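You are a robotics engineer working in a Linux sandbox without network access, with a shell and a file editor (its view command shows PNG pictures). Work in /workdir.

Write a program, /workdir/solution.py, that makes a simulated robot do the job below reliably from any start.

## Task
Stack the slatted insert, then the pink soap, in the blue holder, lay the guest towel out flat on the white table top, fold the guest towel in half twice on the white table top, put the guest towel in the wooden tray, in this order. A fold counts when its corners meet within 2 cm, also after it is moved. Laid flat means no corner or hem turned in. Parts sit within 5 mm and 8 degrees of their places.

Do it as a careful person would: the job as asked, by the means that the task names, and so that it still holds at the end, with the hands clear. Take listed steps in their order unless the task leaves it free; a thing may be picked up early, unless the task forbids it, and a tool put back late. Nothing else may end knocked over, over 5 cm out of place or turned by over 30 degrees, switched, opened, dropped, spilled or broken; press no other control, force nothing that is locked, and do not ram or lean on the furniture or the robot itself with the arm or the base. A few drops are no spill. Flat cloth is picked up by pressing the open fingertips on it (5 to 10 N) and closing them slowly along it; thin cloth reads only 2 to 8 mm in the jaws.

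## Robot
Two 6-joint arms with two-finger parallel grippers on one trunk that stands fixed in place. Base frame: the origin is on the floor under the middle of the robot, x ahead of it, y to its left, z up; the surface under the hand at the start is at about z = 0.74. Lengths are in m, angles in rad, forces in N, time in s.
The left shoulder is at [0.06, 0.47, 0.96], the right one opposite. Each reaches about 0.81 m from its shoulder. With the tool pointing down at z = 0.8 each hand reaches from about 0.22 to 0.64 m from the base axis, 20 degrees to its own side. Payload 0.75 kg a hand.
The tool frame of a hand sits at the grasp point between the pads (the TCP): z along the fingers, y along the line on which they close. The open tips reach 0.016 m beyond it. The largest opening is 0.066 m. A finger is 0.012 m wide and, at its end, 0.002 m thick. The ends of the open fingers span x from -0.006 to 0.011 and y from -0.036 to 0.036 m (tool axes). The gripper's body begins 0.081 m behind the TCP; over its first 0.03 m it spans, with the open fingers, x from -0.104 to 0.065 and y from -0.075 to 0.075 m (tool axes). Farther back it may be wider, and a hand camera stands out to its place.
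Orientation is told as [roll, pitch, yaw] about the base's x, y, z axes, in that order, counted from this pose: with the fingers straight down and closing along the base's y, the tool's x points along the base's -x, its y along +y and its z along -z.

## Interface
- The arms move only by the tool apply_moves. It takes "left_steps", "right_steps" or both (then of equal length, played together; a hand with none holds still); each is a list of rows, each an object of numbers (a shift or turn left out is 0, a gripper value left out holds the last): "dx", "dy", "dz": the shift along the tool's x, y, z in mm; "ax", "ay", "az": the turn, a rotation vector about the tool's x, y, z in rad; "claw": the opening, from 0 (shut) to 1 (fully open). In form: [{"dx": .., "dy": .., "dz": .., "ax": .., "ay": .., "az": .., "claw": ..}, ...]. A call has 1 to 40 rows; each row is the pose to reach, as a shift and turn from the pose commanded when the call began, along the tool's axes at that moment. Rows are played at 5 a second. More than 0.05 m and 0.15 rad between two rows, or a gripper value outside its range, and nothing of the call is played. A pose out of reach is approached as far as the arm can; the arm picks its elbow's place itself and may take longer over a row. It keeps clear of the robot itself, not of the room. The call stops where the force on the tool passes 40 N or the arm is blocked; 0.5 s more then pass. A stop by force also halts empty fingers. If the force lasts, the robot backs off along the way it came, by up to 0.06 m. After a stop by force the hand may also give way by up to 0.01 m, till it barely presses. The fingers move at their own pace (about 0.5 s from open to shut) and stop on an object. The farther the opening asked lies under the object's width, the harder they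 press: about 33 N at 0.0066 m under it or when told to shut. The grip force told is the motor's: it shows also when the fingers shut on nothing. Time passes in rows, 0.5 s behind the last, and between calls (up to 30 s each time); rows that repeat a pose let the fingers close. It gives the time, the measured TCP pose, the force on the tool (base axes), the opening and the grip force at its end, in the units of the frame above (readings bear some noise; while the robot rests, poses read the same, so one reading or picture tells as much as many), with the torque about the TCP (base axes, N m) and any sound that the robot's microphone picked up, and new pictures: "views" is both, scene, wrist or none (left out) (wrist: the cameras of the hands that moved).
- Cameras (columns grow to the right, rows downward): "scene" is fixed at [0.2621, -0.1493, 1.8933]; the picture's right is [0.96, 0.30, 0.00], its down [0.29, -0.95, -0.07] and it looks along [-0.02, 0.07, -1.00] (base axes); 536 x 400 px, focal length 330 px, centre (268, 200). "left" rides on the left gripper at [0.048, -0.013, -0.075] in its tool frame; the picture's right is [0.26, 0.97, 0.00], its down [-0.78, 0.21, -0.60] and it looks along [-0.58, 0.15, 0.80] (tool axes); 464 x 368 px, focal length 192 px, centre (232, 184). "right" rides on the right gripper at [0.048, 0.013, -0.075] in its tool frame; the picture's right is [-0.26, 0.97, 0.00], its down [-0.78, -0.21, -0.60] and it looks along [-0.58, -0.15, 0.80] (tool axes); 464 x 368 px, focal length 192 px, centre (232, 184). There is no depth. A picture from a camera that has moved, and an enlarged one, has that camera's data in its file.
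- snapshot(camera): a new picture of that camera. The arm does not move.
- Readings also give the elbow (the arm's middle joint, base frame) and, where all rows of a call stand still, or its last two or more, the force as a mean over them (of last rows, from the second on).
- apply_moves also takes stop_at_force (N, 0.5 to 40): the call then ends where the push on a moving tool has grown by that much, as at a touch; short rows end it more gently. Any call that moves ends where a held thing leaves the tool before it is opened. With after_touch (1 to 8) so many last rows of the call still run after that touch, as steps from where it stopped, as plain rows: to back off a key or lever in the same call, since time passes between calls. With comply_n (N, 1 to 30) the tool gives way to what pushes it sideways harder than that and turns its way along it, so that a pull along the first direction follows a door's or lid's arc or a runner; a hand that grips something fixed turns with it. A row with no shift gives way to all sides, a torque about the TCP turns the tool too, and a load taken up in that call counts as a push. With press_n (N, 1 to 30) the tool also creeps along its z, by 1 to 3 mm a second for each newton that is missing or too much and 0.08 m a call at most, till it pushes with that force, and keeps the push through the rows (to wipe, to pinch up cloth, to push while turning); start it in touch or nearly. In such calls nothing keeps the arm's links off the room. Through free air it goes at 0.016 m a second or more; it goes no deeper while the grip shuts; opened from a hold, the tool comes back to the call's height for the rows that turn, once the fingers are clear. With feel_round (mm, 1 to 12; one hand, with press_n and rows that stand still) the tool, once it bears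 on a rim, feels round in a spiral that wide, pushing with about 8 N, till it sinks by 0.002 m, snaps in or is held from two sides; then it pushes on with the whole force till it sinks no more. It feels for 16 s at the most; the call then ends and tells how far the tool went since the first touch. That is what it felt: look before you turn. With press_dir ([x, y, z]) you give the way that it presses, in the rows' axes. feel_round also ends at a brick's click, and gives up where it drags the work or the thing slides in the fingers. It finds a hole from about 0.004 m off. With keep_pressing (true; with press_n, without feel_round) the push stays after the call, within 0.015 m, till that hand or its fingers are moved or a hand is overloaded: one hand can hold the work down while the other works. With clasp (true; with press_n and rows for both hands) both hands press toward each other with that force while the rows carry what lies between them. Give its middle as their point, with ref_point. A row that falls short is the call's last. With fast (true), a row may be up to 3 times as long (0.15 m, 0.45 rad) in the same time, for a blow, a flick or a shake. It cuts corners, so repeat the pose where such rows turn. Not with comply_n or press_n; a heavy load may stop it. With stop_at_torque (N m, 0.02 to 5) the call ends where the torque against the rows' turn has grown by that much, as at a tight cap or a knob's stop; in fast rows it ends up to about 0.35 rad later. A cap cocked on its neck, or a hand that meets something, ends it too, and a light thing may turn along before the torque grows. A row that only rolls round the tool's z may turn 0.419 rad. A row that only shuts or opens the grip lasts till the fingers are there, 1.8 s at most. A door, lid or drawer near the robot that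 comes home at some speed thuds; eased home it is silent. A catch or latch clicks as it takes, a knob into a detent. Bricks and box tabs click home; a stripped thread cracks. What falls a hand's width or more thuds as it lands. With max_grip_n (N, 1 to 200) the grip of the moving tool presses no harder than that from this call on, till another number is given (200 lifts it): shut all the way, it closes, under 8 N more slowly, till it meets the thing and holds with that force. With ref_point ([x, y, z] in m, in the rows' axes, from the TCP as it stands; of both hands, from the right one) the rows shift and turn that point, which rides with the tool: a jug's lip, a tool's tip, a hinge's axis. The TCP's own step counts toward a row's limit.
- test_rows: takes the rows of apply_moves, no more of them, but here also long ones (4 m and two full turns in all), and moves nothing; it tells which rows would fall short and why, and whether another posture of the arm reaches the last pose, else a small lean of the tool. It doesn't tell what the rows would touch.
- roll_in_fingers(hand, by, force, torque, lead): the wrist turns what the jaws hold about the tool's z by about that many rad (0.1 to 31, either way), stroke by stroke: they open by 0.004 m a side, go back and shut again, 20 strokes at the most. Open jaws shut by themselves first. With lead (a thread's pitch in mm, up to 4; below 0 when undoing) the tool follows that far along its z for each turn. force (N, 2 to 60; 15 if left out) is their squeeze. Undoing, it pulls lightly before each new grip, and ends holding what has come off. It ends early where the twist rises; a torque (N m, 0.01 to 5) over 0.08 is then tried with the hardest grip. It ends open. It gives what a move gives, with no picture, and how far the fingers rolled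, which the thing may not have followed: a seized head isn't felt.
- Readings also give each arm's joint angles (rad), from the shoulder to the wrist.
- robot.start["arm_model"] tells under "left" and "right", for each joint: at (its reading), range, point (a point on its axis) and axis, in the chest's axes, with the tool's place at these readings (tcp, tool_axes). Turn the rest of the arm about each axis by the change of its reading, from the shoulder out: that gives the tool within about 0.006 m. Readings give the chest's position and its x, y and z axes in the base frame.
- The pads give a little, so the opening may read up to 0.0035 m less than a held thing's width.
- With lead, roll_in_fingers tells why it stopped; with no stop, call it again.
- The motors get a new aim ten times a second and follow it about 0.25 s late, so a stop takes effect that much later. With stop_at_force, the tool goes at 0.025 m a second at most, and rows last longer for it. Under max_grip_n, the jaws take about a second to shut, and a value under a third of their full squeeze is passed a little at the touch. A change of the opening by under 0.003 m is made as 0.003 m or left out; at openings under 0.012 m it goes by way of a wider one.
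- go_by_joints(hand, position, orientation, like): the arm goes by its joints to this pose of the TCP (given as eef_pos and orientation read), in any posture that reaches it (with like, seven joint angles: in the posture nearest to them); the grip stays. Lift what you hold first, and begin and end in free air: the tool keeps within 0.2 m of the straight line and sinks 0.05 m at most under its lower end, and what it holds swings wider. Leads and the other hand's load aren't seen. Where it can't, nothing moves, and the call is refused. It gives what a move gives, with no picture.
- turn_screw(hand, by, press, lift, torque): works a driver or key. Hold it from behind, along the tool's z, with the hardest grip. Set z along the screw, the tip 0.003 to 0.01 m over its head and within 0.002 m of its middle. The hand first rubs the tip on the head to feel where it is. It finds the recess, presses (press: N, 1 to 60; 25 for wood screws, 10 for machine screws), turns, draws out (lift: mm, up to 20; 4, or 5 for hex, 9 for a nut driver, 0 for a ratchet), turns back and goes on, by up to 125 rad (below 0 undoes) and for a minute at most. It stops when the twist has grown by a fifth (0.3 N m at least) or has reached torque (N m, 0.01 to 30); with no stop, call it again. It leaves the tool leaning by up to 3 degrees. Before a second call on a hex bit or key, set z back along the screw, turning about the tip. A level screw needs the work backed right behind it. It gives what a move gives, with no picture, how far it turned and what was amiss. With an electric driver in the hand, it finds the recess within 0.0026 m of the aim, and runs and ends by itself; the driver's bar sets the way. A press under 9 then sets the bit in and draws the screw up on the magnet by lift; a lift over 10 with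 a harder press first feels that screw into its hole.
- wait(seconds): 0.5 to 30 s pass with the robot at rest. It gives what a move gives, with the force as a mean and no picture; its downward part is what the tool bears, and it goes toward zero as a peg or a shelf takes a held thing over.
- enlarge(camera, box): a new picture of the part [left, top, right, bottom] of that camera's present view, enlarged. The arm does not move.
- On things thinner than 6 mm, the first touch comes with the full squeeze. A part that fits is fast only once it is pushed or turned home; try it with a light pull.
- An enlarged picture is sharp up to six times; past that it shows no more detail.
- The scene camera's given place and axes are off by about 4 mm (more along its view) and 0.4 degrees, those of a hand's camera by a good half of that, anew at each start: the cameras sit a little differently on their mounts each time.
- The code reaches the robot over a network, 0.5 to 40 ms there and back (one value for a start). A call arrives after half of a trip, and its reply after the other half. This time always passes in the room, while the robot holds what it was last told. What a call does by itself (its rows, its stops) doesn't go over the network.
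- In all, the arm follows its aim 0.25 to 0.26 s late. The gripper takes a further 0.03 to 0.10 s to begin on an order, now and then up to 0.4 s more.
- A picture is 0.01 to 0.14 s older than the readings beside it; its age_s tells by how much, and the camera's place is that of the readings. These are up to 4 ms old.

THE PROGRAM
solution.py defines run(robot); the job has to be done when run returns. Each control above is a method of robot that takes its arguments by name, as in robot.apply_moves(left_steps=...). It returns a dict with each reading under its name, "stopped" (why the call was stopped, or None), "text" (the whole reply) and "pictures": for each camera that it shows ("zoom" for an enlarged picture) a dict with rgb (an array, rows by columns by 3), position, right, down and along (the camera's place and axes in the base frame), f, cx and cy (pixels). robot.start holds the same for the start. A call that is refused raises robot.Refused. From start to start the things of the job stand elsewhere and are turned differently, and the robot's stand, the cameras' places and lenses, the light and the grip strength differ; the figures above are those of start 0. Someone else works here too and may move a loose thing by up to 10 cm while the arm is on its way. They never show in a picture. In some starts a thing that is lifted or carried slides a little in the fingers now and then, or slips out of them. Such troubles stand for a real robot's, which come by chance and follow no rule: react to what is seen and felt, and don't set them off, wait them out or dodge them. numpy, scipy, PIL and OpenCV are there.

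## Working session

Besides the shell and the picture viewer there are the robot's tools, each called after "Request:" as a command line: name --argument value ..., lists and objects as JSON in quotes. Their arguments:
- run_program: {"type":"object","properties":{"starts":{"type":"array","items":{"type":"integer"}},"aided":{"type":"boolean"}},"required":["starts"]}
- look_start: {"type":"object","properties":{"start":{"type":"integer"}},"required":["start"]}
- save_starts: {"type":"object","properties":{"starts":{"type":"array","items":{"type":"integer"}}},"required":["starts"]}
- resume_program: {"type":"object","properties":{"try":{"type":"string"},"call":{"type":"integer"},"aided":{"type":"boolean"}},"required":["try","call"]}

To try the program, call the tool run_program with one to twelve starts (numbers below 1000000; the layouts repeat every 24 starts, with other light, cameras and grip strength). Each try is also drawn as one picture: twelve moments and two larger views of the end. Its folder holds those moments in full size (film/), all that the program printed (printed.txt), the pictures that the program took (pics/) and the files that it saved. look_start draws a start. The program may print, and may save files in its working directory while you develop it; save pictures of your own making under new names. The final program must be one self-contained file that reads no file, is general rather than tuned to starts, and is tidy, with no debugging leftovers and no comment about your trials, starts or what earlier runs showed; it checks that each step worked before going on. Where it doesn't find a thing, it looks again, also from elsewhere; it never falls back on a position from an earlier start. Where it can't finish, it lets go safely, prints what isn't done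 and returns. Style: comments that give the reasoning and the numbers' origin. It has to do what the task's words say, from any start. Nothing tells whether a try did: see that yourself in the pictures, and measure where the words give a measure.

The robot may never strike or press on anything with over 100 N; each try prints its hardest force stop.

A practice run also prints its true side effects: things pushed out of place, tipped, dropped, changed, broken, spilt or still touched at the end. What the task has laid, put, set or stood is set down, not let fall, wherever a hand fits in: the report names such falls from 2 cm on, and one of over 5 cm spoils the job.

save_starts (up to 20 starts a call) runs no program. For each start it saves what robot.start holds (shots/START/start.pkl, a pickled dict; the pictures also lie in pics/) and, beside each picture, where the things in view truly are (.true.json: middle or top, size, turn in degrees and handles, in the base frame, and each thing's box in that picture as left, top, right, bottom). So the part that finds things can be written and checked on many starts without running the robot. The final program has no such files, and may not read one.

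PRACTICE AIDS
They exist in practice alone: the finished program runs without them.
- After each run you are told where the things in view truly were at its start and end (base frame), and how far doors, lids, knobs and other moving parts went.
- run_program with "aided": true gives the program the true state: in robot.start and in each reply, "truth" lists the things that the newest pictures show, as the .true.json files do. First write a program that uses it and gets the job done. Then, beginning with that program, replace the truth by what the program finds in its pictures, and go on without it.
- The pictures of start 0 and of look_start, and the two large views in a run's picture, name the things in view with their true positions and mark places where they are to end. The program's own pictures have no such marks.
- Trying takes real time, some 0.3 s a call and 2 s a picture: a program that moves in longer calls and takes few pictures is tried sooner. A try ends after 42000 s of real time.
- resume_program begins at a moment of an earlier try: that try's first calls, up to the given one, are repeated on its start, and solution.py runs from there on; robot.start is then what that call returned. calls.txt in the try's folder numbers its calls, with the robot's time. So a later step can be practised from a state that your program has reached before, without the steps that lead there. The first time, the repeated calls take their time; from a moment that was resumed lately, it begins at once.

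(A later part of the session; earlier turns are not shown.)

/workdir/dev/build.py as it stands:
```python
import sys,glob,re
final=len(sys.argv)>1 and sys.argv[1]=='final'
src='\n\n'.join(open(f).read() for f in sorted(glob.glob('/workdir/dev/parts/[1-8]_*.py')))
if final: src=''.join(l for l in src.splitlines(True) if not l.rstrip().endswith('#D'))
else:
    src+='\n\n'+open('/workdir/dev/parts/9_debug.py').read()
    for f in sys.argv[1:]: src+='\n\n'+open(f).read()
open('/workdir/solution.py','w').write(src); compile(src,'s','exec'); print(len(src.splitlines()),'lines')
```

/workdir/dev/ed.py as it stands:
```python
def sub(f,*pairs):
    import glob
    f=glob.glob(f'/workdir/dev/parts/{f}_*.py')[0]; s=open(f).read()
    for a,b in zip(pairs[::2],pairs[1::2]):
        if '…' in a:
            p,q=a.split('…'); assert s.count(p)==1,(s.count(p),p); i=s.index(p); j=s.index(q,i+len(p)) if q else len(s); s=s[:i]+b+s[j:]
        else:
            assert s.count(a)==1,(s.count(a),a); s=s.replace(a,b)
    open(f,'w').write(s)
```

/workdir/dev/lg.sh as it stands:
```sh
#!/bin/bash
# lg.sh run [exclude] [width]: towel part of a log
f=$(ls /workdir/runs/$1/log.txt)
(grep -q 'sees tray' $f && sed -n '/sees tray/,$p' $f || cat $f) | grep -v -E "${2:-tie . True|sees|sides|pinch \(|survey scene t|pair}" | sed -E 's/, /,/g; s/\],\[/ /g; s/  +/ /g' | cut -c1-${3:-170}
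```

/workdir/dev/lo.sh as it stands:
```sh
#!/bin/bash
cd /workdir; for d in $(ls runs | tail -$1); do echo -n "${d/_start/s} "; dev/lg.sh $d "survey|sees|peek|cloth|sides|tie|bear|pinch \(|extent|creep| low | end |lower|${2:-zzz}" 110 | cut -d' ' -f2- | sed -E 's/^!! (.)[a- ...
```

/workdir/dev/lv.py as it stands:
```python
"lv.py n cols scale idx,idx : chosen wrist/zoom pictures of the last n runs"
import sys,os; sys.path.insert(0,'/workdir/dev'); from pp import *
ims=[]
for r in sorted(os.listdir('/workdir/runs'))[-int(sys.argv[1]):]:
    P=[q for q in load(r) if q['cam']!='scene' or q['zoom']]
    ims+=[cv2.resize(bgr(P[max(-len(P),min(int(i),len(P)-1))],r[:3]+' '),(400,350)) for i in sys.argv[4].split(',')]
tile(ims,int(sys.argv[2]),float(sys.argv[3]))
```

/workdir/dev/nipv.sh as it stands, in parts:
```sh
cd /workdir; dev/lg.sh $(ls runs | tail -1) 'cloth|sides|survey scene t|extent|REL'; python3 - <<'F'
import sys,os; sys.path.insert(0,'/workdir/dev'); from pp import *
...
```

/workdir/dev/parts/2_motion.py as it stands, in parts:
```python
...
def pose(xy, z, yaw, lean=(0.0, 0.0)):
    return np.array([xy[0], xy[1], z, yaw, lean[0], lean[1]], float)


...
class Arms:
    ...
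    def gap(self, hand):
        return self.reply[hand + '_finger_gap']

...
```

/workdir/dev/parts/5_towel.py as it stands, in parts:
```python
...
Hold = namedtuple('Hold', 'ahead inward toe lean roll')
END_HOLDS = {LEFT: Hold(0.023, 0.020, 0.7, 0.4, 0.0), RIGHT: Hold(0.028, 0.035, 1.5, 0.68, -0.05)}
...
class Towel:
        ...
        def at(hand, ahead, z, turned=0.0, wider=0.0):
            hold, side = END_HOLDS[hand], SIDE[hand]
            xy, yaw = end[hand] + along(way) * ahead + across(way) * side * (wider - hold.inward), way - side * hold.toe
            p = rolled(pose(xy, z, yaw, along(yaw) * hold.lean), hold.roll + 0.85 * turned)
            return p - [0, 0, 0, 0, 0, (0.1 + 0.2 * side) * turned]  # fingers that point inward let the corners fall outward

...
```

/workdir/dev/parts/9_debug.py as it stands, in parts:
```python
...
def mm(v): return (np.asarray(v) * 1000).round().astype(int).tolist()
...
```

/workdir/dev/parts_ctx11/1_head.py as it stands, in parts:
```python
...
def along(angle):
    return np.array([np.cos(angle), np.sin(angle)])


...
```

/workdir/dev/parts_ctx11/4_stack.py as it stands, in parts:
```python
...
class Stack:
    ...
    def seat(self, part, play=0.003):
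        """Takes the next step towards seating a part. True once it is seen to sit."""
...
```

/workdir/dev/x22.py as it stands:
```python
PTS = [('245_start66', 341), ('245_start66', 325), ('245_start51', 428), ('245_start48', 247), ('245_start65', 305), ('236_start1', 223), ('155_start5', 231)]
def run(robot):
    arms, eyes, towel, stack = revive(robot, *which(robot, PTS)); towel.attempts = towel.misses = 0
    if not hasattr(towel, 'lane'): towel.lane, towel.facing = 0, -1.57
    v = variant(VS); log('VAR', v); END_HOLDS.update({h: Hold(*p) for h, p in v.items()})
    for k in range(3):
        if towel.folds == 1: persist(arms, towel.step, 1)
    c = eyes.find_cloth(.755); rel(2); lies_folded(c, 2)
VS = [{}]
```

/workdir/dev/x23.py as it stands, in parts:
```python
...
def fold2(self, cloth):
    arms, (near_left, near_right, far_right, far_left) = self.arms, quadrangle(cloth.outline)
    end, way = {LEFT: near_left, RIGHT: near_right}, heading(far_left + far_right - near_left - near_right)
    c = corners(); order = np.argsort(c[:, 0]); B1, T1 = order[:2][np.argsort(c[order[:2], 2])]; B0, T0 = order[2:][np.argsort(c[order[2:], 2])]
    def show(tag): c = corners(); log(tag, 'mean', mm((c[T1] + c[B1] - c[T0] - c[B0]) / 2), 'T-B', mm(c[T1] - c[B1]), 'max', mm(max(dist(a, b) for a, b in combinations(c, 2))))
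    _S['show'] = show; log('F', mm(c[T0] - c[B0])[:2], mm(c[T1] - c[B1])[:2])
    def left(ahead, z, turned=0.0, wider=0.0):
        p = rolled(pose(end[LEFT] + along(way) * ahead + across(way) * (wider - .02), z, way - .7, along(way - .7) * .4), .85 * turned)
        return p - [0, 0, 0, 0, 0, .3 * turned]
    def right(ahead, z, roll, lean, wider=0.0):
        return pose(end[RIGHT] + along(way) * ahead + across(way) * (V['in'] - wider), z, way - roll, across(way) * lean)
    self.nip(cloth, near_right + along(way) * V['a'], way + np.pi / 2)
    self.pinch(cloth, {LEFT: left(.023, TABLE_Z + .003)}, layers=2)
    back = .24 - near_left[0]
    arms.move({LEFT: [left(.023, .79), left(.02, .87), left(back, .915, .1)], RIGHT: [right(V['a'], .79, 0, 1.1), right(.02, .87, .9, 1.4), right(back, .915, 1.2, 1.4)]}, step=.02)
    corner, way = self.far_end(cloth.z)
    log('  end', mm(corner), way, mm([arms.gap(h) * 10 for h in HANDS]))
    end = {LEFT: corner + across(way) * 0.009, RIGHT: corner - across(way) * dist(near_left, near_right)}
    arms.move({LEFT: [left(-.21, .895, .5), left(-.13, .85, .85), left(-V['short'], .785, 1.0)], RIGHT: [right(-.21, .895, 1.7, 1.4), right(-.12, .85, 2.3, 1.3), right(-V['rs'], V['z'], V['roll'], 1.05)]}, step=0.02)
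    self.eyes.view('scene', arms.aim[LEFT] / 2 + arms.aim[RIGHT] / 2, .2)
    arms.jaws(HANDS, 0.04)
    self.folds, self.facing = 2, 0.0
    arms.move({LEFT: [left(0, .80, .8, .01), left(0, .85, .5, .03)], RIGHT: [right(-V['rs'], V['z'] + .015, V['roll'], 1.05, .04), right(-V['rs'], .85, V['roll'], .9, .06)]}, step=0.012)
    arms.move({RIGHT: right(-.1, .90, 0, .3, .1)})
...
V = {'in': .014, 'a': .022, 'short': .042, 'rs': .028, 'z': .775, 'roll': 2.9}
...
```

View /workdir/m1.png

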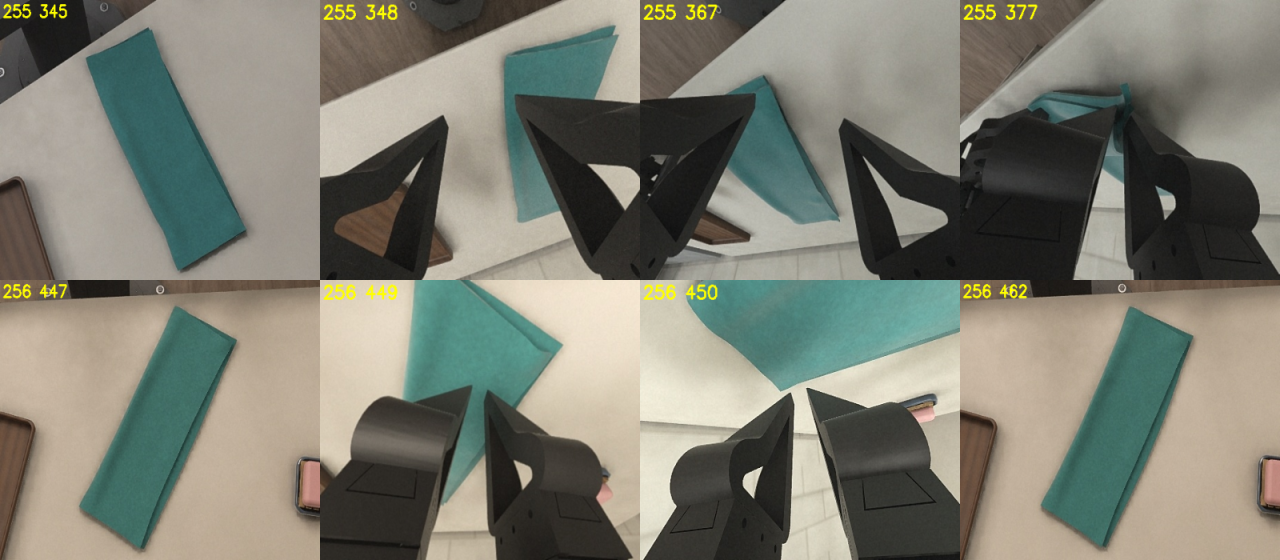

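```bash
cd /workdir/dev; cat > e.py <<'E'
from ed import sub
sub(5,"'g%d/%d' % tuple(mm([arms.gap(h) * 10 for h in poses]))","'g' + '/'.join(str(mm(arms.gap(h) * 10)) for h in poses)")
E
python3 e.py; cd ..; sed -i '/t = towel.tray; axis/d' dev/x23.py; cat >> dev/x23.py <<'E'
def nipping_pose(xy, z, way, gap):
    half, lean = gap / 2 + 0.002, V['nl']
    return pose(xy + along(way) * half * np.cos(lean), z + half * np.sin(lean), way - np.pi / 2, along(way) * lean)
V['nl'] = .75
E
sed -i "s/V\['roll'\], 1.05/V['roll'], .95/g" dev/x23.py; python3 dev/build.py dev/x23.py
```

```text
1554 lines
```

Request:
resume_program --try "245_start66" --call 325 --aided true

```text
start 66: the program ran to its end; ended at 591 s after 65 calls; force stops 0; side effects: none; picture: runs/257_start66/film.png
truly, at the start (base frame, m): soap holder middle [0.678, 0.416, 0.748], turned -29.0 degrees; slatted insert middle [0.546, 0.459, 0.748], turned -128.0 degrees; guest soap middle [0.574, 0.293, 0.753], turned -2.0 degrees; guest towel middle [0.373, 0.266, 0.761], its own corners [[0.387, 0.364, 0.743], [0.324, 0.246, 0.743], [0.308, 0.224, 0.784], [0.485, 0.346, 0.743]], 26% lying open; white table top top [0.62, -0.02, 0.74], turned -90.0 degrees; towel tray top [0.536, -0.34, 0.746], turned -99.0 degrees
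truly, at the end (base frame, m): soap holder middle [0.605, 0.535, 0.748], turned -32.0 degrees; slatted insert middle [0.606, 0.536, 0.754], turned -32.0 degrees; guest soap middle [0.604, 0.536, 0.776], turned -32.0 degrees; guest towel middle [0.409, 0.005, 0.753], its own corners [[0.419, -0.055, 0.77], [0.511, 0.076, 0.743], [0.511, 0.076, 0.754], [0.508, 0.064, 0.762]], 27% lying open; white table top top [0.62, -0.02, 0.74], turned -90.0 degrees; towel tray top [0.536, -0.34, 0.746], turned -99.0 degrees
```

Request:
resume_program --try "245_start51" --call 428 --aided true

```text
start 51: the program ran to its end; ended at 623 s after 36 calls; force stops 1, the hardest at 41 N; side effects: none; picture: runs/258_start51/film.png
truly, at the start (base frame, m): soap holder middle [0.629, 0.221, 0.748], turned -28.0 degrees; slatted insert middle [0.513, 0.506, 0.748], turned 166.0 degrees; guest soap middle [0.664, 0.379, 0.753], turned 119.0 degrees; guest towel middle [0.306, 0.349, 0.761], its own corners [[0.305, 0.44, 0.743], [0.262, 0.318, 0.743], [0.317, 0.212, 0.743], [0.381, 0.451, 0.743]], 28% lying open; white table top top [0.57, 0.03, 0.74], turned -90.0 degrees; towel tray top [0.564, -0.248, 0.746], turned -107.0 degrees
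truly, at the end (base frame, m): soap holder middle [0.563, 0.411, 0.748], turned -10.0 degrees; slatted insert middle [0.563, 0.408, 0.754], turned 170.0 degrees; guest soap middle [0.563, 0.408, 0.776], turned 170.0 degrees; guest towel middle [0.473, 0.003, 0.746], its own corners [[0.67, 0.067, 0.745], [0.274, 0.078, 0.745], [0.284, 0.07, 0.749], [0.673, 0.06, 0.751]], 53% lying open; white table top top [0.57, 0.03, 0.74], turned -90.0 degrees; towel tray top [0.564, -0.248, 0.746], turned -107.0 degrees
Setback: the move stopped: stopped in row 1 (right hand): the force on the tool passed its limit at 41 N (the readings are from after the stop); the commanded pose is now the measured one
```

```bash
cd /workdir; dev/lo.sh 2 'gaps|size 1'; python3 dev/lv.py 2 3 .9 -3,-2,-1
```

```text
257s66 VAR  0.0;F [-1,2,16] [6,-10,1];F [0,0] [8,3];nip 4.6;NOTE g34z756;Q mean [-47,-72,18] T-B [89,119,-8] max 160;size 2 [205,143] [142,136] 0.952;
258s51 VAR  0.001;F [-6,-3,6] [-7,-11,4];F [3,-7] [10,-8];!! right stopped in row 1 (right hand)=the force on the tool passed its limit at 41 N (the readings a;SETBACK the move stopped=stopped in row 1 (right hand)=the force on the tool passed its limit at 41 ;Q mean [-392,11,-1] T-B [10,-8,4] max 399;size 2 [396,141] [134,137] 0.954;
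```

View /workdir/m1.png

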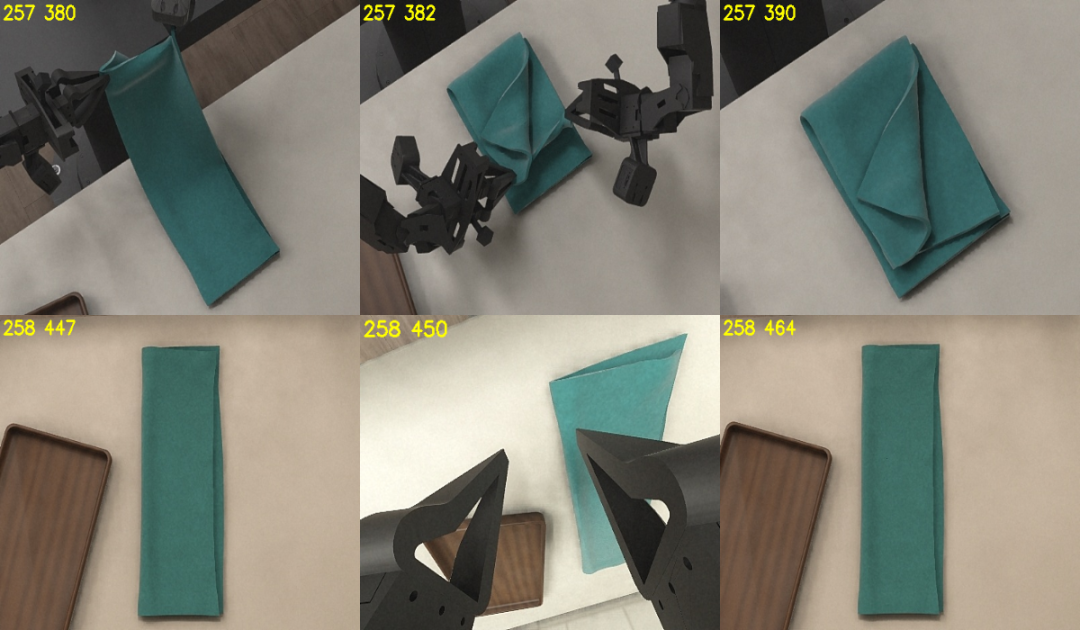

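```bash
cd /workdir; grep -E 'bear|!!|tie r' runs/258_start51/log.txt | tail -3 | sed -E 's/stopped in.*measured one//' | cut -c1-220; sed -n '450,460p' runs/258_start51/calls.txt | cut -c1-100
```

```text
450/608   tie r True [0, -2, -1, -19, -5, 0] rest [1, 19] 87
456/614   bear 2.0 [762] [13.8]
459/617   !! right  [] [ 0.311 -0.049  0.762 -0.012  0.009  0.75 ] [ 0.314 -0.057  0.762 -0.029  0.014  0.746]
450 608.1 s snapshot
451 609.8 s apply_moves
452 611.4 s apply_moves
453 612.1 s apply_moves
454 612.8 s apply_moves
455 613.5 s apply_moves
456 614.3 s apply_moves
457 615.0 s apply_moves
458 615.7 s apply_moves
459 616.7 s apply_moves
460 622.0 s apply_moves
```

```bash
cd /workdir; sed -i "s/^PTS = \[/PTS = [('252_start66', 345), ('254_start51', 447), /; s/range(3)/range(N)/; s/^VS = .*/N = 1; VS = [{RIGHT: v} for v in [(.023,.020,.7,.4,0), (.028,.027,1.55,.68,-.14), (.028,.025,1.9,.68,-.05), (.020,.035,1.55,.68,-.14)]]/" dev/x22.py; sed -i "s/('245_start66', 341), //" dev/x22.py; echo 0 > dev/counter; python3 dev/build.py dev/x22.py
```

```text
1524 lines
```

Request:
resume_program --try "252_start66" --call 345 --aided true

```text
start 66: the program ran to its end; ended at 553 s after 25 calls; force stops 0; side effects: none; picture: runs/259_start66/film.png
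truly, at the start (base frame, m): soap holder middle [0.678, 0.416, 0.748], turned -29.0 degrees; slatted insert middle [0.546, 0.459, 0.748], turned -128.0 degrees; guest soap middle [0.574, 0.293, 0.753], turned -2.0 degrees; guest towel middle [0.373, 0.266, 0.761], its own corners [[0.387, 0.364, 0.743], [0.324, 0.246, 0.743], [0.308, 0.224, 0.784], [0.485, 0.346, 0.743]], 26% lying open; white table top top [0.62, -0.02, 0.74], turned -90.0 degrees; towel tray top [0.536, -0.34, 0.746], turned -99.0 degrees
truly, at the end (base frame, m): soap holder middle [0.605, 0.535, 0.748], turned -32.0 degrees; slatted insert middle [0.606, 0.536, 0.754], turned -32.0 degrees; guest soap middle [0.604, 0.536, 0.776], turned -32.0 degrees; guest towel middle [0.485, 0.017, 0.746], its own corners [[0.293, 0.098, 0.744], [0.681, 0.079, 0.743], [0.681, 0.079, 0.757], [0.298, 0.095, 0.75]], 52% lying open; white table top top [0.62, -0.02, 0.74], turned -90.0 degrees; towel tray top [0.536, -0.34, 0.746], turned -99.0 degrees
Setback: the pinch did not take the cloth
```

Request:
resume_program --try "252_start66" --call 345 --aided true

```text
start 66: the program ran to its end; ended at 560 s after 28 calls; force stops 0; side effects: none; picture: runs/260_start66/film.png
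truly, at the start (base frame, m): soap holder middle [0.678, 0.416, 0.748], turned -29.0 degrees; slatted insert middle [0.546, 0.459, 0.748], turned -128.0 degrees; guest soap middle [0.574, 0.293, 0.753], turned -2.0 degrees; guest towel middle [0.373, 0.266, 0.761], its own corners [[0.387, 0.364, 0.743], [0.324, 0.246, 0.743], [0.308, 0.224, 0.784], [0.485, 0.346, 0.743]], 26% lying open; white table top top [0.62, -0.02, 0.74], turned -90.0 degrees; towel tray top [0.536, -0.34, 0.746], turned -99.0 degrees
truly, at the end (base frame, m): soap holder middle [0.605, 0.535, 0.748], turned -32.0 degrees; slatted insert middle [0.606, 0.536, 0.754], turned -32.0 degrees; guest soap middle [0.604, 0.536, 0.776], turned -32.0 degrees; guest towel middle [0.416, 0.032, 0.753], its own corners [[0.419, 0.108, 0.766], [0.513, 0.087, 0.743], [0.512, 0.086, 0.749], [0.531, 0.093, 0.751]], 28% lying open; white table top top [0.62, -0.02, 0.74], turned -90.0 degrees; towel tray top [0.536, -0.34, 0.746], turned -99.0 degrees
```

Request:
resume_program --try "252_start66" --call 345 --aided true

```text
start 66: the program ran to its end; ended at 559 s after 28 calls; force stops 0; side effects: none; picture: runs/261_start66/film.png
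truly, at the start (base frame, m): soap holder middle [0.678, 0.416, 0.748], turned -29.0 degrees; slatted insert middle [0.546, 0.459, 0.748], turned -128.0 degrees; guest soap middle [0.574, 0.293, 0.753], turned -2.0 degrees; guest towel middle [0.373, 0.266, 0.761], its own corners [[0.387, 0.364, 0.743], [0.324, 0.246, 0.743], [0.308, 0.224, 0.784], [0.485, 0.346, 0.743]], 26% lying open; white table top top [0.62, -0.02, 0.74], turned -90.0 degrees; towel tray top [0.536, -0.34, 0.746], turned -99.0 degrees
truly, at the end (base frame, m): soap holder middle [0.605, 0.535, 0.748], turned -32.0 degrees; slatted insert middle [0.606, 0.536, 0.754], turned -32.0 degrees; guest soap middle [0.604, 0.536, 0.776], turned -32.0 degrees; guest towel middle [0.398, 0.006, 0.754], its own corners [[0.414, 0.085, 0.771], [0.502, 0.06, 0.743], [0.501, 0.059, 0.756], [0.469, 0.077, 0.784]], 27% lying open; white table top top [0.62, -0.02, 0.74], turned -90.0 degrees; towel tray top [0.536, -0.34, 0.746], turned -99.0 degrees
```

Request:
resume_program --try "252_start66" --call 345 --aided true

```text
start 66: the program ran to its end; ended at 560 s after 28 calls; force stops 0; side effects: none; picture: runs/262_start66/film.png
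truly, at the start (base frame, m): soap holder middle [0.678, 0.416, 0.748], turned -29.0 degrees; slatted insert middle [0.546, 0.459, 0.748], turned -128.0 degrees; guest soap middle [0.574, 0.293, 0.753], turned -2.0 degrees; guest towel middle [0.373, 0.266, 0.761], its own corners [[0.387, 0.364, 0.743], [0.324, 0.246, 0.743], [0.308, 0.224, 0.784], [0.485, 0.346, 0.743]], 26% lying open; white table top top [0.62, -0.02, 0.74], turned -90.0 degrees; towel tray top [0.536, -0.34, 0.746], turned -99.0 degrees
truly, at the end (base frame, m): soap holder middle [0.605, 0.535, 0.748], turned -32.0 degrees; slatted insert middle [0.606, 0.536, 0.754], turned -32.0 degrees; guest soap middle [0.604, 0.536, 0.776], turned -32.0 degrees; guest towel middle [0.412, 0.02, 0.752], its own corners [[0.502, 0.088, 0.764], [0.507, 0.08, 0.743], [0.506, 0.079, 0.751], [0.521, 0.077, 0.755]], 27% lying open; white table top top [0.62, -0.02, 0.74], turned -90.0 degrees; towel tray top [0.536, -0.34, 0.746], turned -99.0 degrees
```

```bash
cd /workdir; dev/lo.sh 4 'gaps|size 1'; python3 dev/lv.py 4 4 .75 -1
```

```text
259s66 VAR right=(0.023,0.02,0.7,0.4,0);NOTE g68/0z789;Q [[-388,19,1 -383,16,7 0,0,14]] max 388;size 2 [391,143] [132,136] 0.927;
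260s66 VAR right=(0.028,0.027,1.55,0.68,-0.14);NOTE g68/38z791;Q [[-1,-1,6 18,6,8 -94,21,23]] max 113;size 2 [211,157] [146,149] 0.891;
261s66 VAR right=(0.028,0.025,1.9,0.68,-0.05);NOTE g65/42z795;reanchor [-29,-21,-68,10,391,87];Q [[-1,-1,13 -88,25,28 -33,17,41]] max 91;size 2 [198,159] [143,150] 0.888;
262s66 VAR right=(0.02,0.035,1.55,0.68,-0.14);NOTE g49/46z796;Q [[-1,-1,8 14,-3,12 -5,8,21]] max 22;size 2 [209,150] [145,150] 0.922;
```

View /workdir/m1.png

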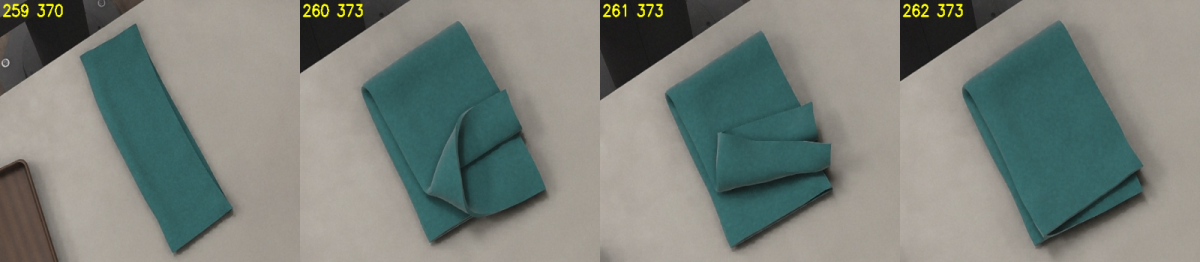

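```bash
cd /workdir; sed -i "s/^N = 1; VS = .*/N = 2; VS = [{RIGHT: v} for v in [(.020,.035,1.55,.68,-.14)] * 2 + [(.013,.035,1.55,.68,-.12)] * 3]/" dev/x22.py; echo 0 > dev/counter; python3 dev/build.py dev/x22.py
```

```text
1524 lines
```

Request:
resume_program --try "245_start51" --call 428 --aided true

```text
start 51: the program ran to its end; ended at 635 s after 42 calls; force stops 0; side effects: none; picture: runs/263_start51/film.png
truly, at the start (base frame, m): soap holder middle [0.629, 0.221, 0.748], turned -28.0 degrees; slatted insert middle [0.513, 0.506, 0.748], turned 166.0 degrees; guest soap middle [0.664, 0.379, 0.753], turned 119.0 degrees; guest towel middle [0.306, 0.349, 0.761], its own corners [[0.305, 0.44, 0.743], [0.262, 0.318, 0.743], [0.317, 0.212, 0.743], [0.381, 0.451, 0.743]], 28% lying open; white table top top [0.57, 0.03, 0.74], turned -90.0 degrees; towel tray top [0.564, -0.248, 0.746], turned -107.0 degrees
truly, at the end (base frame, m): soap holder middle [0.563, 0.411, 0.748], turned -10.0 degrees; slatted insert middle [0.563, 0.408, 0.754], turned 170.0 degrees; guest soap middle [0.563, 0.408, 0.776], turned 170.0 degrees; guest towel middle [0.418, -0.006, 0.753], its own corners [[0.513, 0.06, 0.745], [0.514, 0.052, 0.763], [0.52, 0.051, 0.753], [0.516, 0.053, 0.749]], 26% lying open; white table top top [0.57, 0.03, 0.74], turned -90.0 degrees; towel tray top [0.564, -0.248, 0.746], turned -107.0 degrees
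```

Request:
resume_program --try "236_start1" --call 223 --aided true

```text
start 1: the program ran to its end; ended at 367 s after 41 calls; force stops 0; side effects: none; picture: runs/264_start1/film.png
truly, at the start (base frame, m): soap holder middle [0.607, 0.377, 0.748], turned -10.0 degrees; slatted insert middle [0.487, 0.048, 0.748], turned 59.0 degrees; guest soap middle [0.547, 0.273, 0.753], turned -18.0 degrees; guest towel middle [0.348, 0.312, 0.758], its own corners [[0.358, 0.41, 0.743], [0.3, 0.293, 0.743], [0.268, 0.207, 0.756], [0.443, 0.414, 0.743]], 34% lying open; white table top top [0.57, 0.03, 0.74], turned -90.0 degrees; towel tray top [0.477, -0.329, 0.746], turned -116.0 degrees; wooden tray middle [0.477, -0.329, 0.751], turned -116.0 degrees
truly, at the end (base frame, m): soap holder middle [0.609, 0.385, 0.748], turned -10.0 degrees; slatted insert middle [0.607, 0.384, 0.754], turned -10.0 degrees; guest soap middle [0.608, 0.386, 0.776], turned -11.0 degrees; guest towel middle [0.441, 0.008, 0.752], its own corners [[0.545, 0.058, 0.766], [0.528, 0.076, 0.743], [0.535, 0.075, 0.754], [0.542, 0.072, 0.76]], 27% lying open; white table top top [0.57, 0.03, 0.74], turned -90.0 degrees; towel tray top [0.474, -0.333, 0.746], turned -114.0 degrees
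```

Request:
resume_program --try "252_start66" --call 345 --aided true

```text
start 66: the program ran to its end; ended at 559 s after 28 calls; force stops 0; side effects: none; picture: runs/265_start66/film.png
truly, at the start (base frame, m): soap holder middle [0.678, 0.416, 0.748], turned -29.0 degrees; slatted insert middle [0.546, 0.459, 0.748], turned -128.0 degrees; guest soap middle [0.574, 0.293, 0.753], turned -2.0 degrees; guest towel middle [0.373, 0.266, 0.761], its own corners [[0.387, 0.364, 0.743], [0.324, 0.246, 0.743], [0.308, 0.224, 0.784], [0.485, 0.346, 0.743]], 26% lying open; white table top top [0.62, -0.02, 0.74], turned -90.0 degrees; towel tray top [0.536, -0.34, 0.746], turned -99.0 degrees
truly, at the end (base frame, m): soap holder middle [0.605, 0.535, 0.748], turned -32.0 degrees; slatted insert middle [0.606, 0.536, 0.754], turned -32.0 degrees; guest soap middle [0.604, 0.536, 0.776], turned -32.0 degrees; guest towel middle [0.415, 0.018, 0.752], its own corners [[0.509, 0.085, 0.763], [0.507, 0.078, 0.743], [0.507, 0.077, 0.749], [0.527, 0.076, 0.752]], 27% lying open; white table top top [0.62, -0.02, 0.74], turned -90.0 degrees; towel tray top [0.536, -0.34, 0.746], turned -99.0 degrees
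```

Request:
resume_program --try "245_start51" --call 428 --aided true

```text
start 51: the program ran to its end; ended at 634 s after 42 calls; force stops 0; side effects: none; picture: runs/266_start51/film.png
truly, at the start (base frame, m): soap holder middle [0.629, 0.221, 0.748], turned -28.0 degrees; slatted insert middle [0.513, 0.506, 0.748], turned 166.0 degrees; guest soap middle [0.664, 0.379, 0.753], turned 119.0 degrees; guest towel middle [0.306, 0.349, 0.761], its own corners [[0.305, 0.44, 0.743], [0.262, 0.318, 0.743], [0.317, 0.212, 0.743], [0.381, 0.451, 0.743]], 28% lying open; white table top top [0.57, 0.03, 0.74], turned -90.0 degrees; towel tray top [0.564, -0.248, 0.746], turned -107.0 degrees
truly, at the end (base frame, m): soap holder middle [0.563, 0.411, 0.748], turned -10.0 degrees; slatted insert middle [0.563, 0.408, 0.754], turned 170.0 degrees; guest soap middle [0.563, 0.408, 0.776], turned 170.0 degrees; guest towel middle [0.417, -0.001, 0.752], its own corners [[0.517, 0.057, 0.744], [0.517, 0.05, 0.762], [0.526, 0.048, 0.753], [0.519, 0.05, 0.749]], 26% lying open; white table top top [0.57, 0.03, 0.74], turned -90.0 degrees; towel tray top [0.564, -0.248, 0.746], turned -107.0 degrees
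```

Request:
resume_program --try "236_start1" --call 223 --aided true

```text
start 1: the program ran to its end; ended at 367 s after 43 calls; force stops 0; side effects: none; picture: runs/267_start1/film.png
truly, at the start (base frame, m): soap holder middle [0.607, 0.377, 0.748], turned -10.0 degrees; slatted insert middle [0.487, 0.048, 0.748], turned 59.0 degrees; guest soap middle [0.547, 0.273, 0.753], turned -18.0 degrees; guest towel middle [0.348, 0.312, 0.758], its own corners [[0.358, 0.41, 0.743], [0.3, 0.293, 0.743], [0.268, 0.207, 0.756], [0.443, 0.414, 0.743]], 34% lying open; white table top top [0.57, 0.03, 0.74], turned -90.0 degrees; towel tray top [0.477, -0.329, 0.746], turned -116.0 degrees; wooden tray middle [0.477, -0.329, 0.751], turned -116.0 degrees
truly, at the end (base frame, m): soap holder middle [0.609, 0.385, 0.748], turned -10.0 degrees; slatted insert middle [0.607, 0.384, 0.754], turned -10.0 degrees; guest soap middle [0.608, 0.386, 0.776], turned -11.0 degrees; guest towel middle [0.434, 0.011, 0.752], its own corners [[0.536, 0.067, 0.765], [0.519, 0.081, 0.743], [0.525, 0.08, 0.753], [0.532, 0.082, 0.759]], 26% lying open; white table top top [0.57, 0.03, 0.74], turned -90.0 degrees; towel tray top [0.474, -0.333, 0.746], turned -114.0 degrees
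```

```bash
cd /workdir; dev/lo.sh 5 'gaps|size 1'; python3 dev/lv.py 5 5 .65 -1
```

```text
263s51 VAR right=(0.02,0.035,1.55,0.68,-0.14);F [-6,-3,6] [-7,-11,4];NOTE g52/98z793;Q [[3,-7,4 7,-9,8 1,-8,18]] max 11;size 2 [201,142] [140,141] 0.953;
264s1 VAR right=(0.02,0.035,1.55,0.68,-0.14);F [5,-3,27] [-21,22,0];NOTE g60/86z787;Q [[7,-1,11 14,-4,17 17,-18,23]] max 25;size 2 [203,141] [140,138] 0.942;
265s66 VAR right=(0.013,0.035,1.55,0.68,-0.12);NOTE g53/46z791;Q [[0,-1,6 20,-2,9 2,7,20]] max 20;size 2 [212,149] [144,149] 0.921;
266s51 VAR right=(0.013,0.035,1.55,0.68,-0.12);F [-6,-3,6] [-7,-11,4];NOTE g60/66z793;Q [[2,-7,5 9,-9,9 0,-7,18]] max 13;size 2 [202,142] [140,141] 0.954;
267s1 VAR right=(0.013,0.035,1.55,0.68,-0.12);F [5,-3,27] [-21,22,0];NOTE g59/95z786;Q [[6,-1,10 13,1,16 17,-14,22]] max 22;size 2 [205,142] [142,138] 0.94;
```

View /workdir/m1.png

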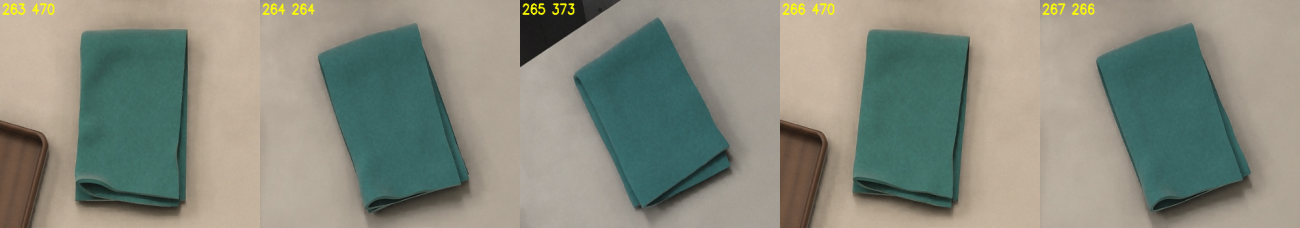

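```bash
cd /workdir/dev; cat > e.py <<'E'
from ed import sub
sub(5,'Hold(0.028, 0.035, 1.5, 0.68, -0.05)','Hold(0.016, 0.035, 1.55, 0.68, -0.13)',
"# A cone in the crease would stay as a ridge, so the right hand closes along it, with its near finger the lower.",
"# The crease is too stiff to buckle, so the right hand closes along it and beside it, with its near finger on the table.\n# Any deeper, its pleat would leave a flap too long to spring open.",
"at(h, -0.042 - deeper, 0.785","at(h, -0.025 - END_HOLDS[h].ahead - deeper, 0.785","Let go 42 mm short","Let go 25 mm short")
E
python3 e.py; cd ..; awk -F/ '$1>=20 && $1<=200' runs/245_start51/log.txt | grep -v -E 'sees|tie|bear|bare' | sed -E 's/, /,/g; s/ s \[.*//; s/survey scene//; s/  +/ /g' | cut -c1-150 | head -60
```

```text
25/26 h [580,276,-508] 0.91 e[12,7,15] i [524,513,-235] 1.01 e[11,7,9]
25/26 carry holder [0.58 0.276 2.633] [ 0.58 0.42 -0.129]
36/44 gap 0.011 z 10 [-2.9,0.8,14.2]
36/44 SETBACK the jaws did not close on the holder
45/52 h [588,288,-517] 0.91 e[12,7,6] i [524,513,-234] 1.01 e[11,7,10]
45/52 carry holder [0.588 0.288 2.624] [ 0.58 0.42 -0.129]
55/68 gap 0.005 z 10 [1.9,-2.6,12.6]
62/77 down [0,0,0,6,2,-1] 0.004 [0.1,-0.5,2.9]
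70/85 h [581,418,-117] 0.92 e[12,7,5] i [524,513,-235] 1.01 e[11,7,9]
70/85 carry insert [0.524 0.513 2.907] [ 0.581 0.418 -0.117]
83/102 gap 0.049 z 11 [2.4,-0.2,0.1]
93/112 held [-1,-1,4] 0.5
94/113 down [-2,0,1,-4,1,-1] 0.049 [-0.3,-0.2,3.3]
95/118 WEDGED 0.051
98/126 WEDGED 0.052
101/133 WEDGED 0.052
110/143 h [581,424,-122] 0.72 e[11,8,18] i [574,424,-133] 1.02 e[12,7,7]
110/143 carry insert [0.574 0.424 3.009] [ 0.581 0.424 -0.122]
117/154 gap 0.049 z 13 [-0.5,-0.2,3.7]
122/158 held [-1,-2,-1] 0.66
125/161 down [3,-1,4,2,17,-2] 0.05 [-0.9,-2.3,5.2]
132/170 h [579,421,-122] 0.62 e[11,7,0] i [584,425,-107] 1.04 e[11,9,15]
132/170 carry insert [0.584 0.425 3.034] [ 0.579 0.421 -0.122]
143/184 gap 0.049 z 15 [-0.1,0.3,-1.6]
150/189 held [-1,0,0] 0.38
151/191 down [-1,0,-1,1,1,0] 0.049 [1.5,1.0,1.4]
158/199 h [579,421,-118] 0.91 e[11,7,4] i [577,419,-121] 1.02 e[12,8,1]
158/199 carry insert [0.577 0.419 3.02 ] [ 0.579 0.421 -0.118]
166/211 gap 0.049 z 13 [0.0,0.8,-0.4]
173/217 held [-3,-3,0] 0.62
178/221 down [1,0,0,1,7,-2] 0.049 [-2.8,-0.5,3.0]
185/229 h [579,420,-117] 0.86 e[11,7,5] i [581,422,-114] 1.02 e[11,7,9]
185/229 carry insert [0.581 0.422 3.028] [ 0.579 0.42 -0.117]
191/240 gap 0.049 z 10 [-2.6,-0.4,6.0]
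198/246 held [1,-3,-13] 0.56
```

```bash
cd /workdir; f() { awk -F/ -v a=$2 -v b=$3 '$1>=a && $1<=b' runs/$1/log.txt | grep -E 'span|peak|pinch \(' | sed -E "s/, /,/g; s/  +/ /g; s/pinch \('(.)',\[([-0-9]+,[-0-9]+),[0-9]+,([-0-9]+).*/P\1 \2 \3/; s/\/[0-9]+//" | tr '\n' ';'; echo; }; f 245_start51 529 760; f 245_start66 100 310; python3 dev/pp.py 6 0.42 245s51:545-700z
```

```text
535 Pr 595,-234 416;552 Pl 397,239 -2281;558 span (395,[374,45],1749);571 Pl 372,59 1753;577 span (375,[359,66],1945);590 Pl 351,78 1768;596 span (378,[396,62],1720);609 Pl 391,76 1828;615 span (384,[374,56],1775);628 Pl 367,70 1783;634 span (425,[349,17],1413);648 Pl 356,31 1248;654 span (429,[428,13],1616);669 Pl 425,28 1716;675 span (439,[339,4],1690);689 Pl 336,18 1678;695 span (462,[281,-9],1669);702 Pr 283,6 1439;710 peak left [316,210] 373 1684 0.026 True;710 peak right [302,41] 372 1633 0.125 True;717 peak right [301,43] 371 1655 0.114 True;724 Pr 316,46 191;744 Pl 503,312 -2321;
146 Pl 314,161 857;152 span (394,[298,57],1794);166 Pl 294,72 1660;172 span (391,[395,49],1829);187 Pl 310,68 734;193 span (376,[411,65],1916);207 Pl 403,77 1847;213 span (387,[297,65],1699);228 Pl 310,73 638;234 span (380,[451,65],1777);251 Pl 436,64 -3171;257 span (443,[303,6],1725);265 Pr 301,20 1748;270 peak left [487,79] 364 1720 0.022 True;270 peak right [458,-98] 365 1699 0.472 True;277 peak right [459,-96] 364 1663 0.557 True;285 Pr 445,-91 2791;308 Pl 538,186 -2393;
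```

View /workdir/m1.png

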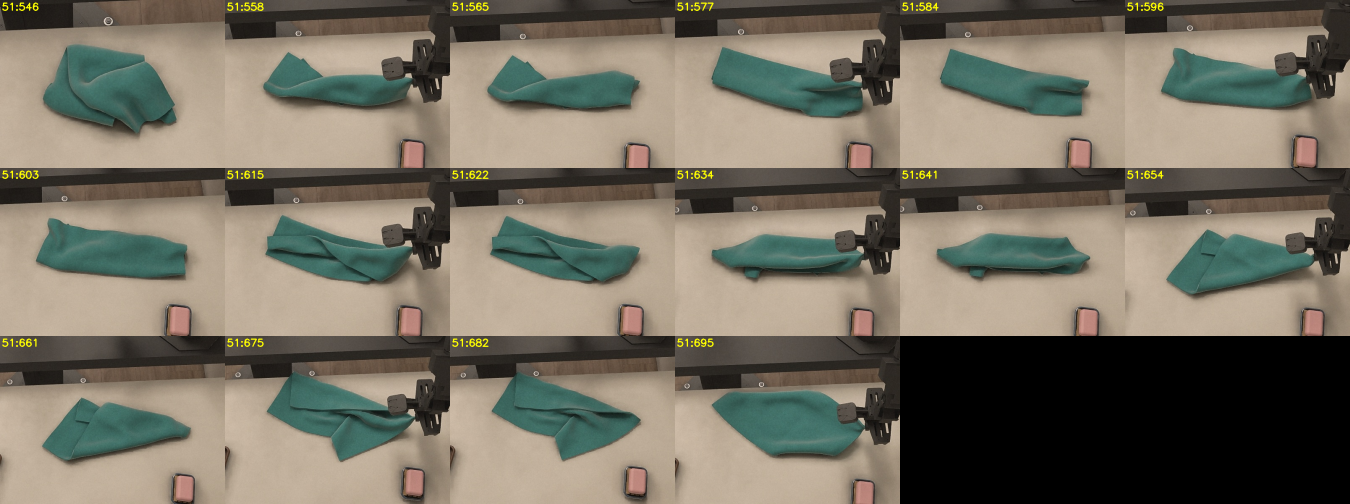

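```bash
cd /workdir/dev; cat > e.py <<'E'
from ed import sub
sub(5,"spot[0] + 0.135 * np.cos(spot[2]) - 0.63","spot[0] + 0.12 * np.cos(spot[2]) - 0.62","(0.135 + 0.006 * done)","(0.12 + 0.006 * done)")
sub(4,"def seat(self, part, play=0.003):","def seat(self, part, play=0.0035):")
sub(6,"stack.seat('insert'), 12)","stack.seat('insert'), 20)","stack.seat('soap'), 12)","stack.seat('soap'), 20)","towel.step, 25)","towel.step, 28)")
E
python3 e.py; cd ..; grep -n "Hold(0" dev/parts/5_towel.py; python3 dev/build.py
```

```text
12:END_HOLDS = {LEFT: Hold(0.023, 0.020, 0.7, 0.4, 0.0), RIGHT: Hold(0.016, 0.035, 1.55, 0.68, -0.13)}
1514 lines
```

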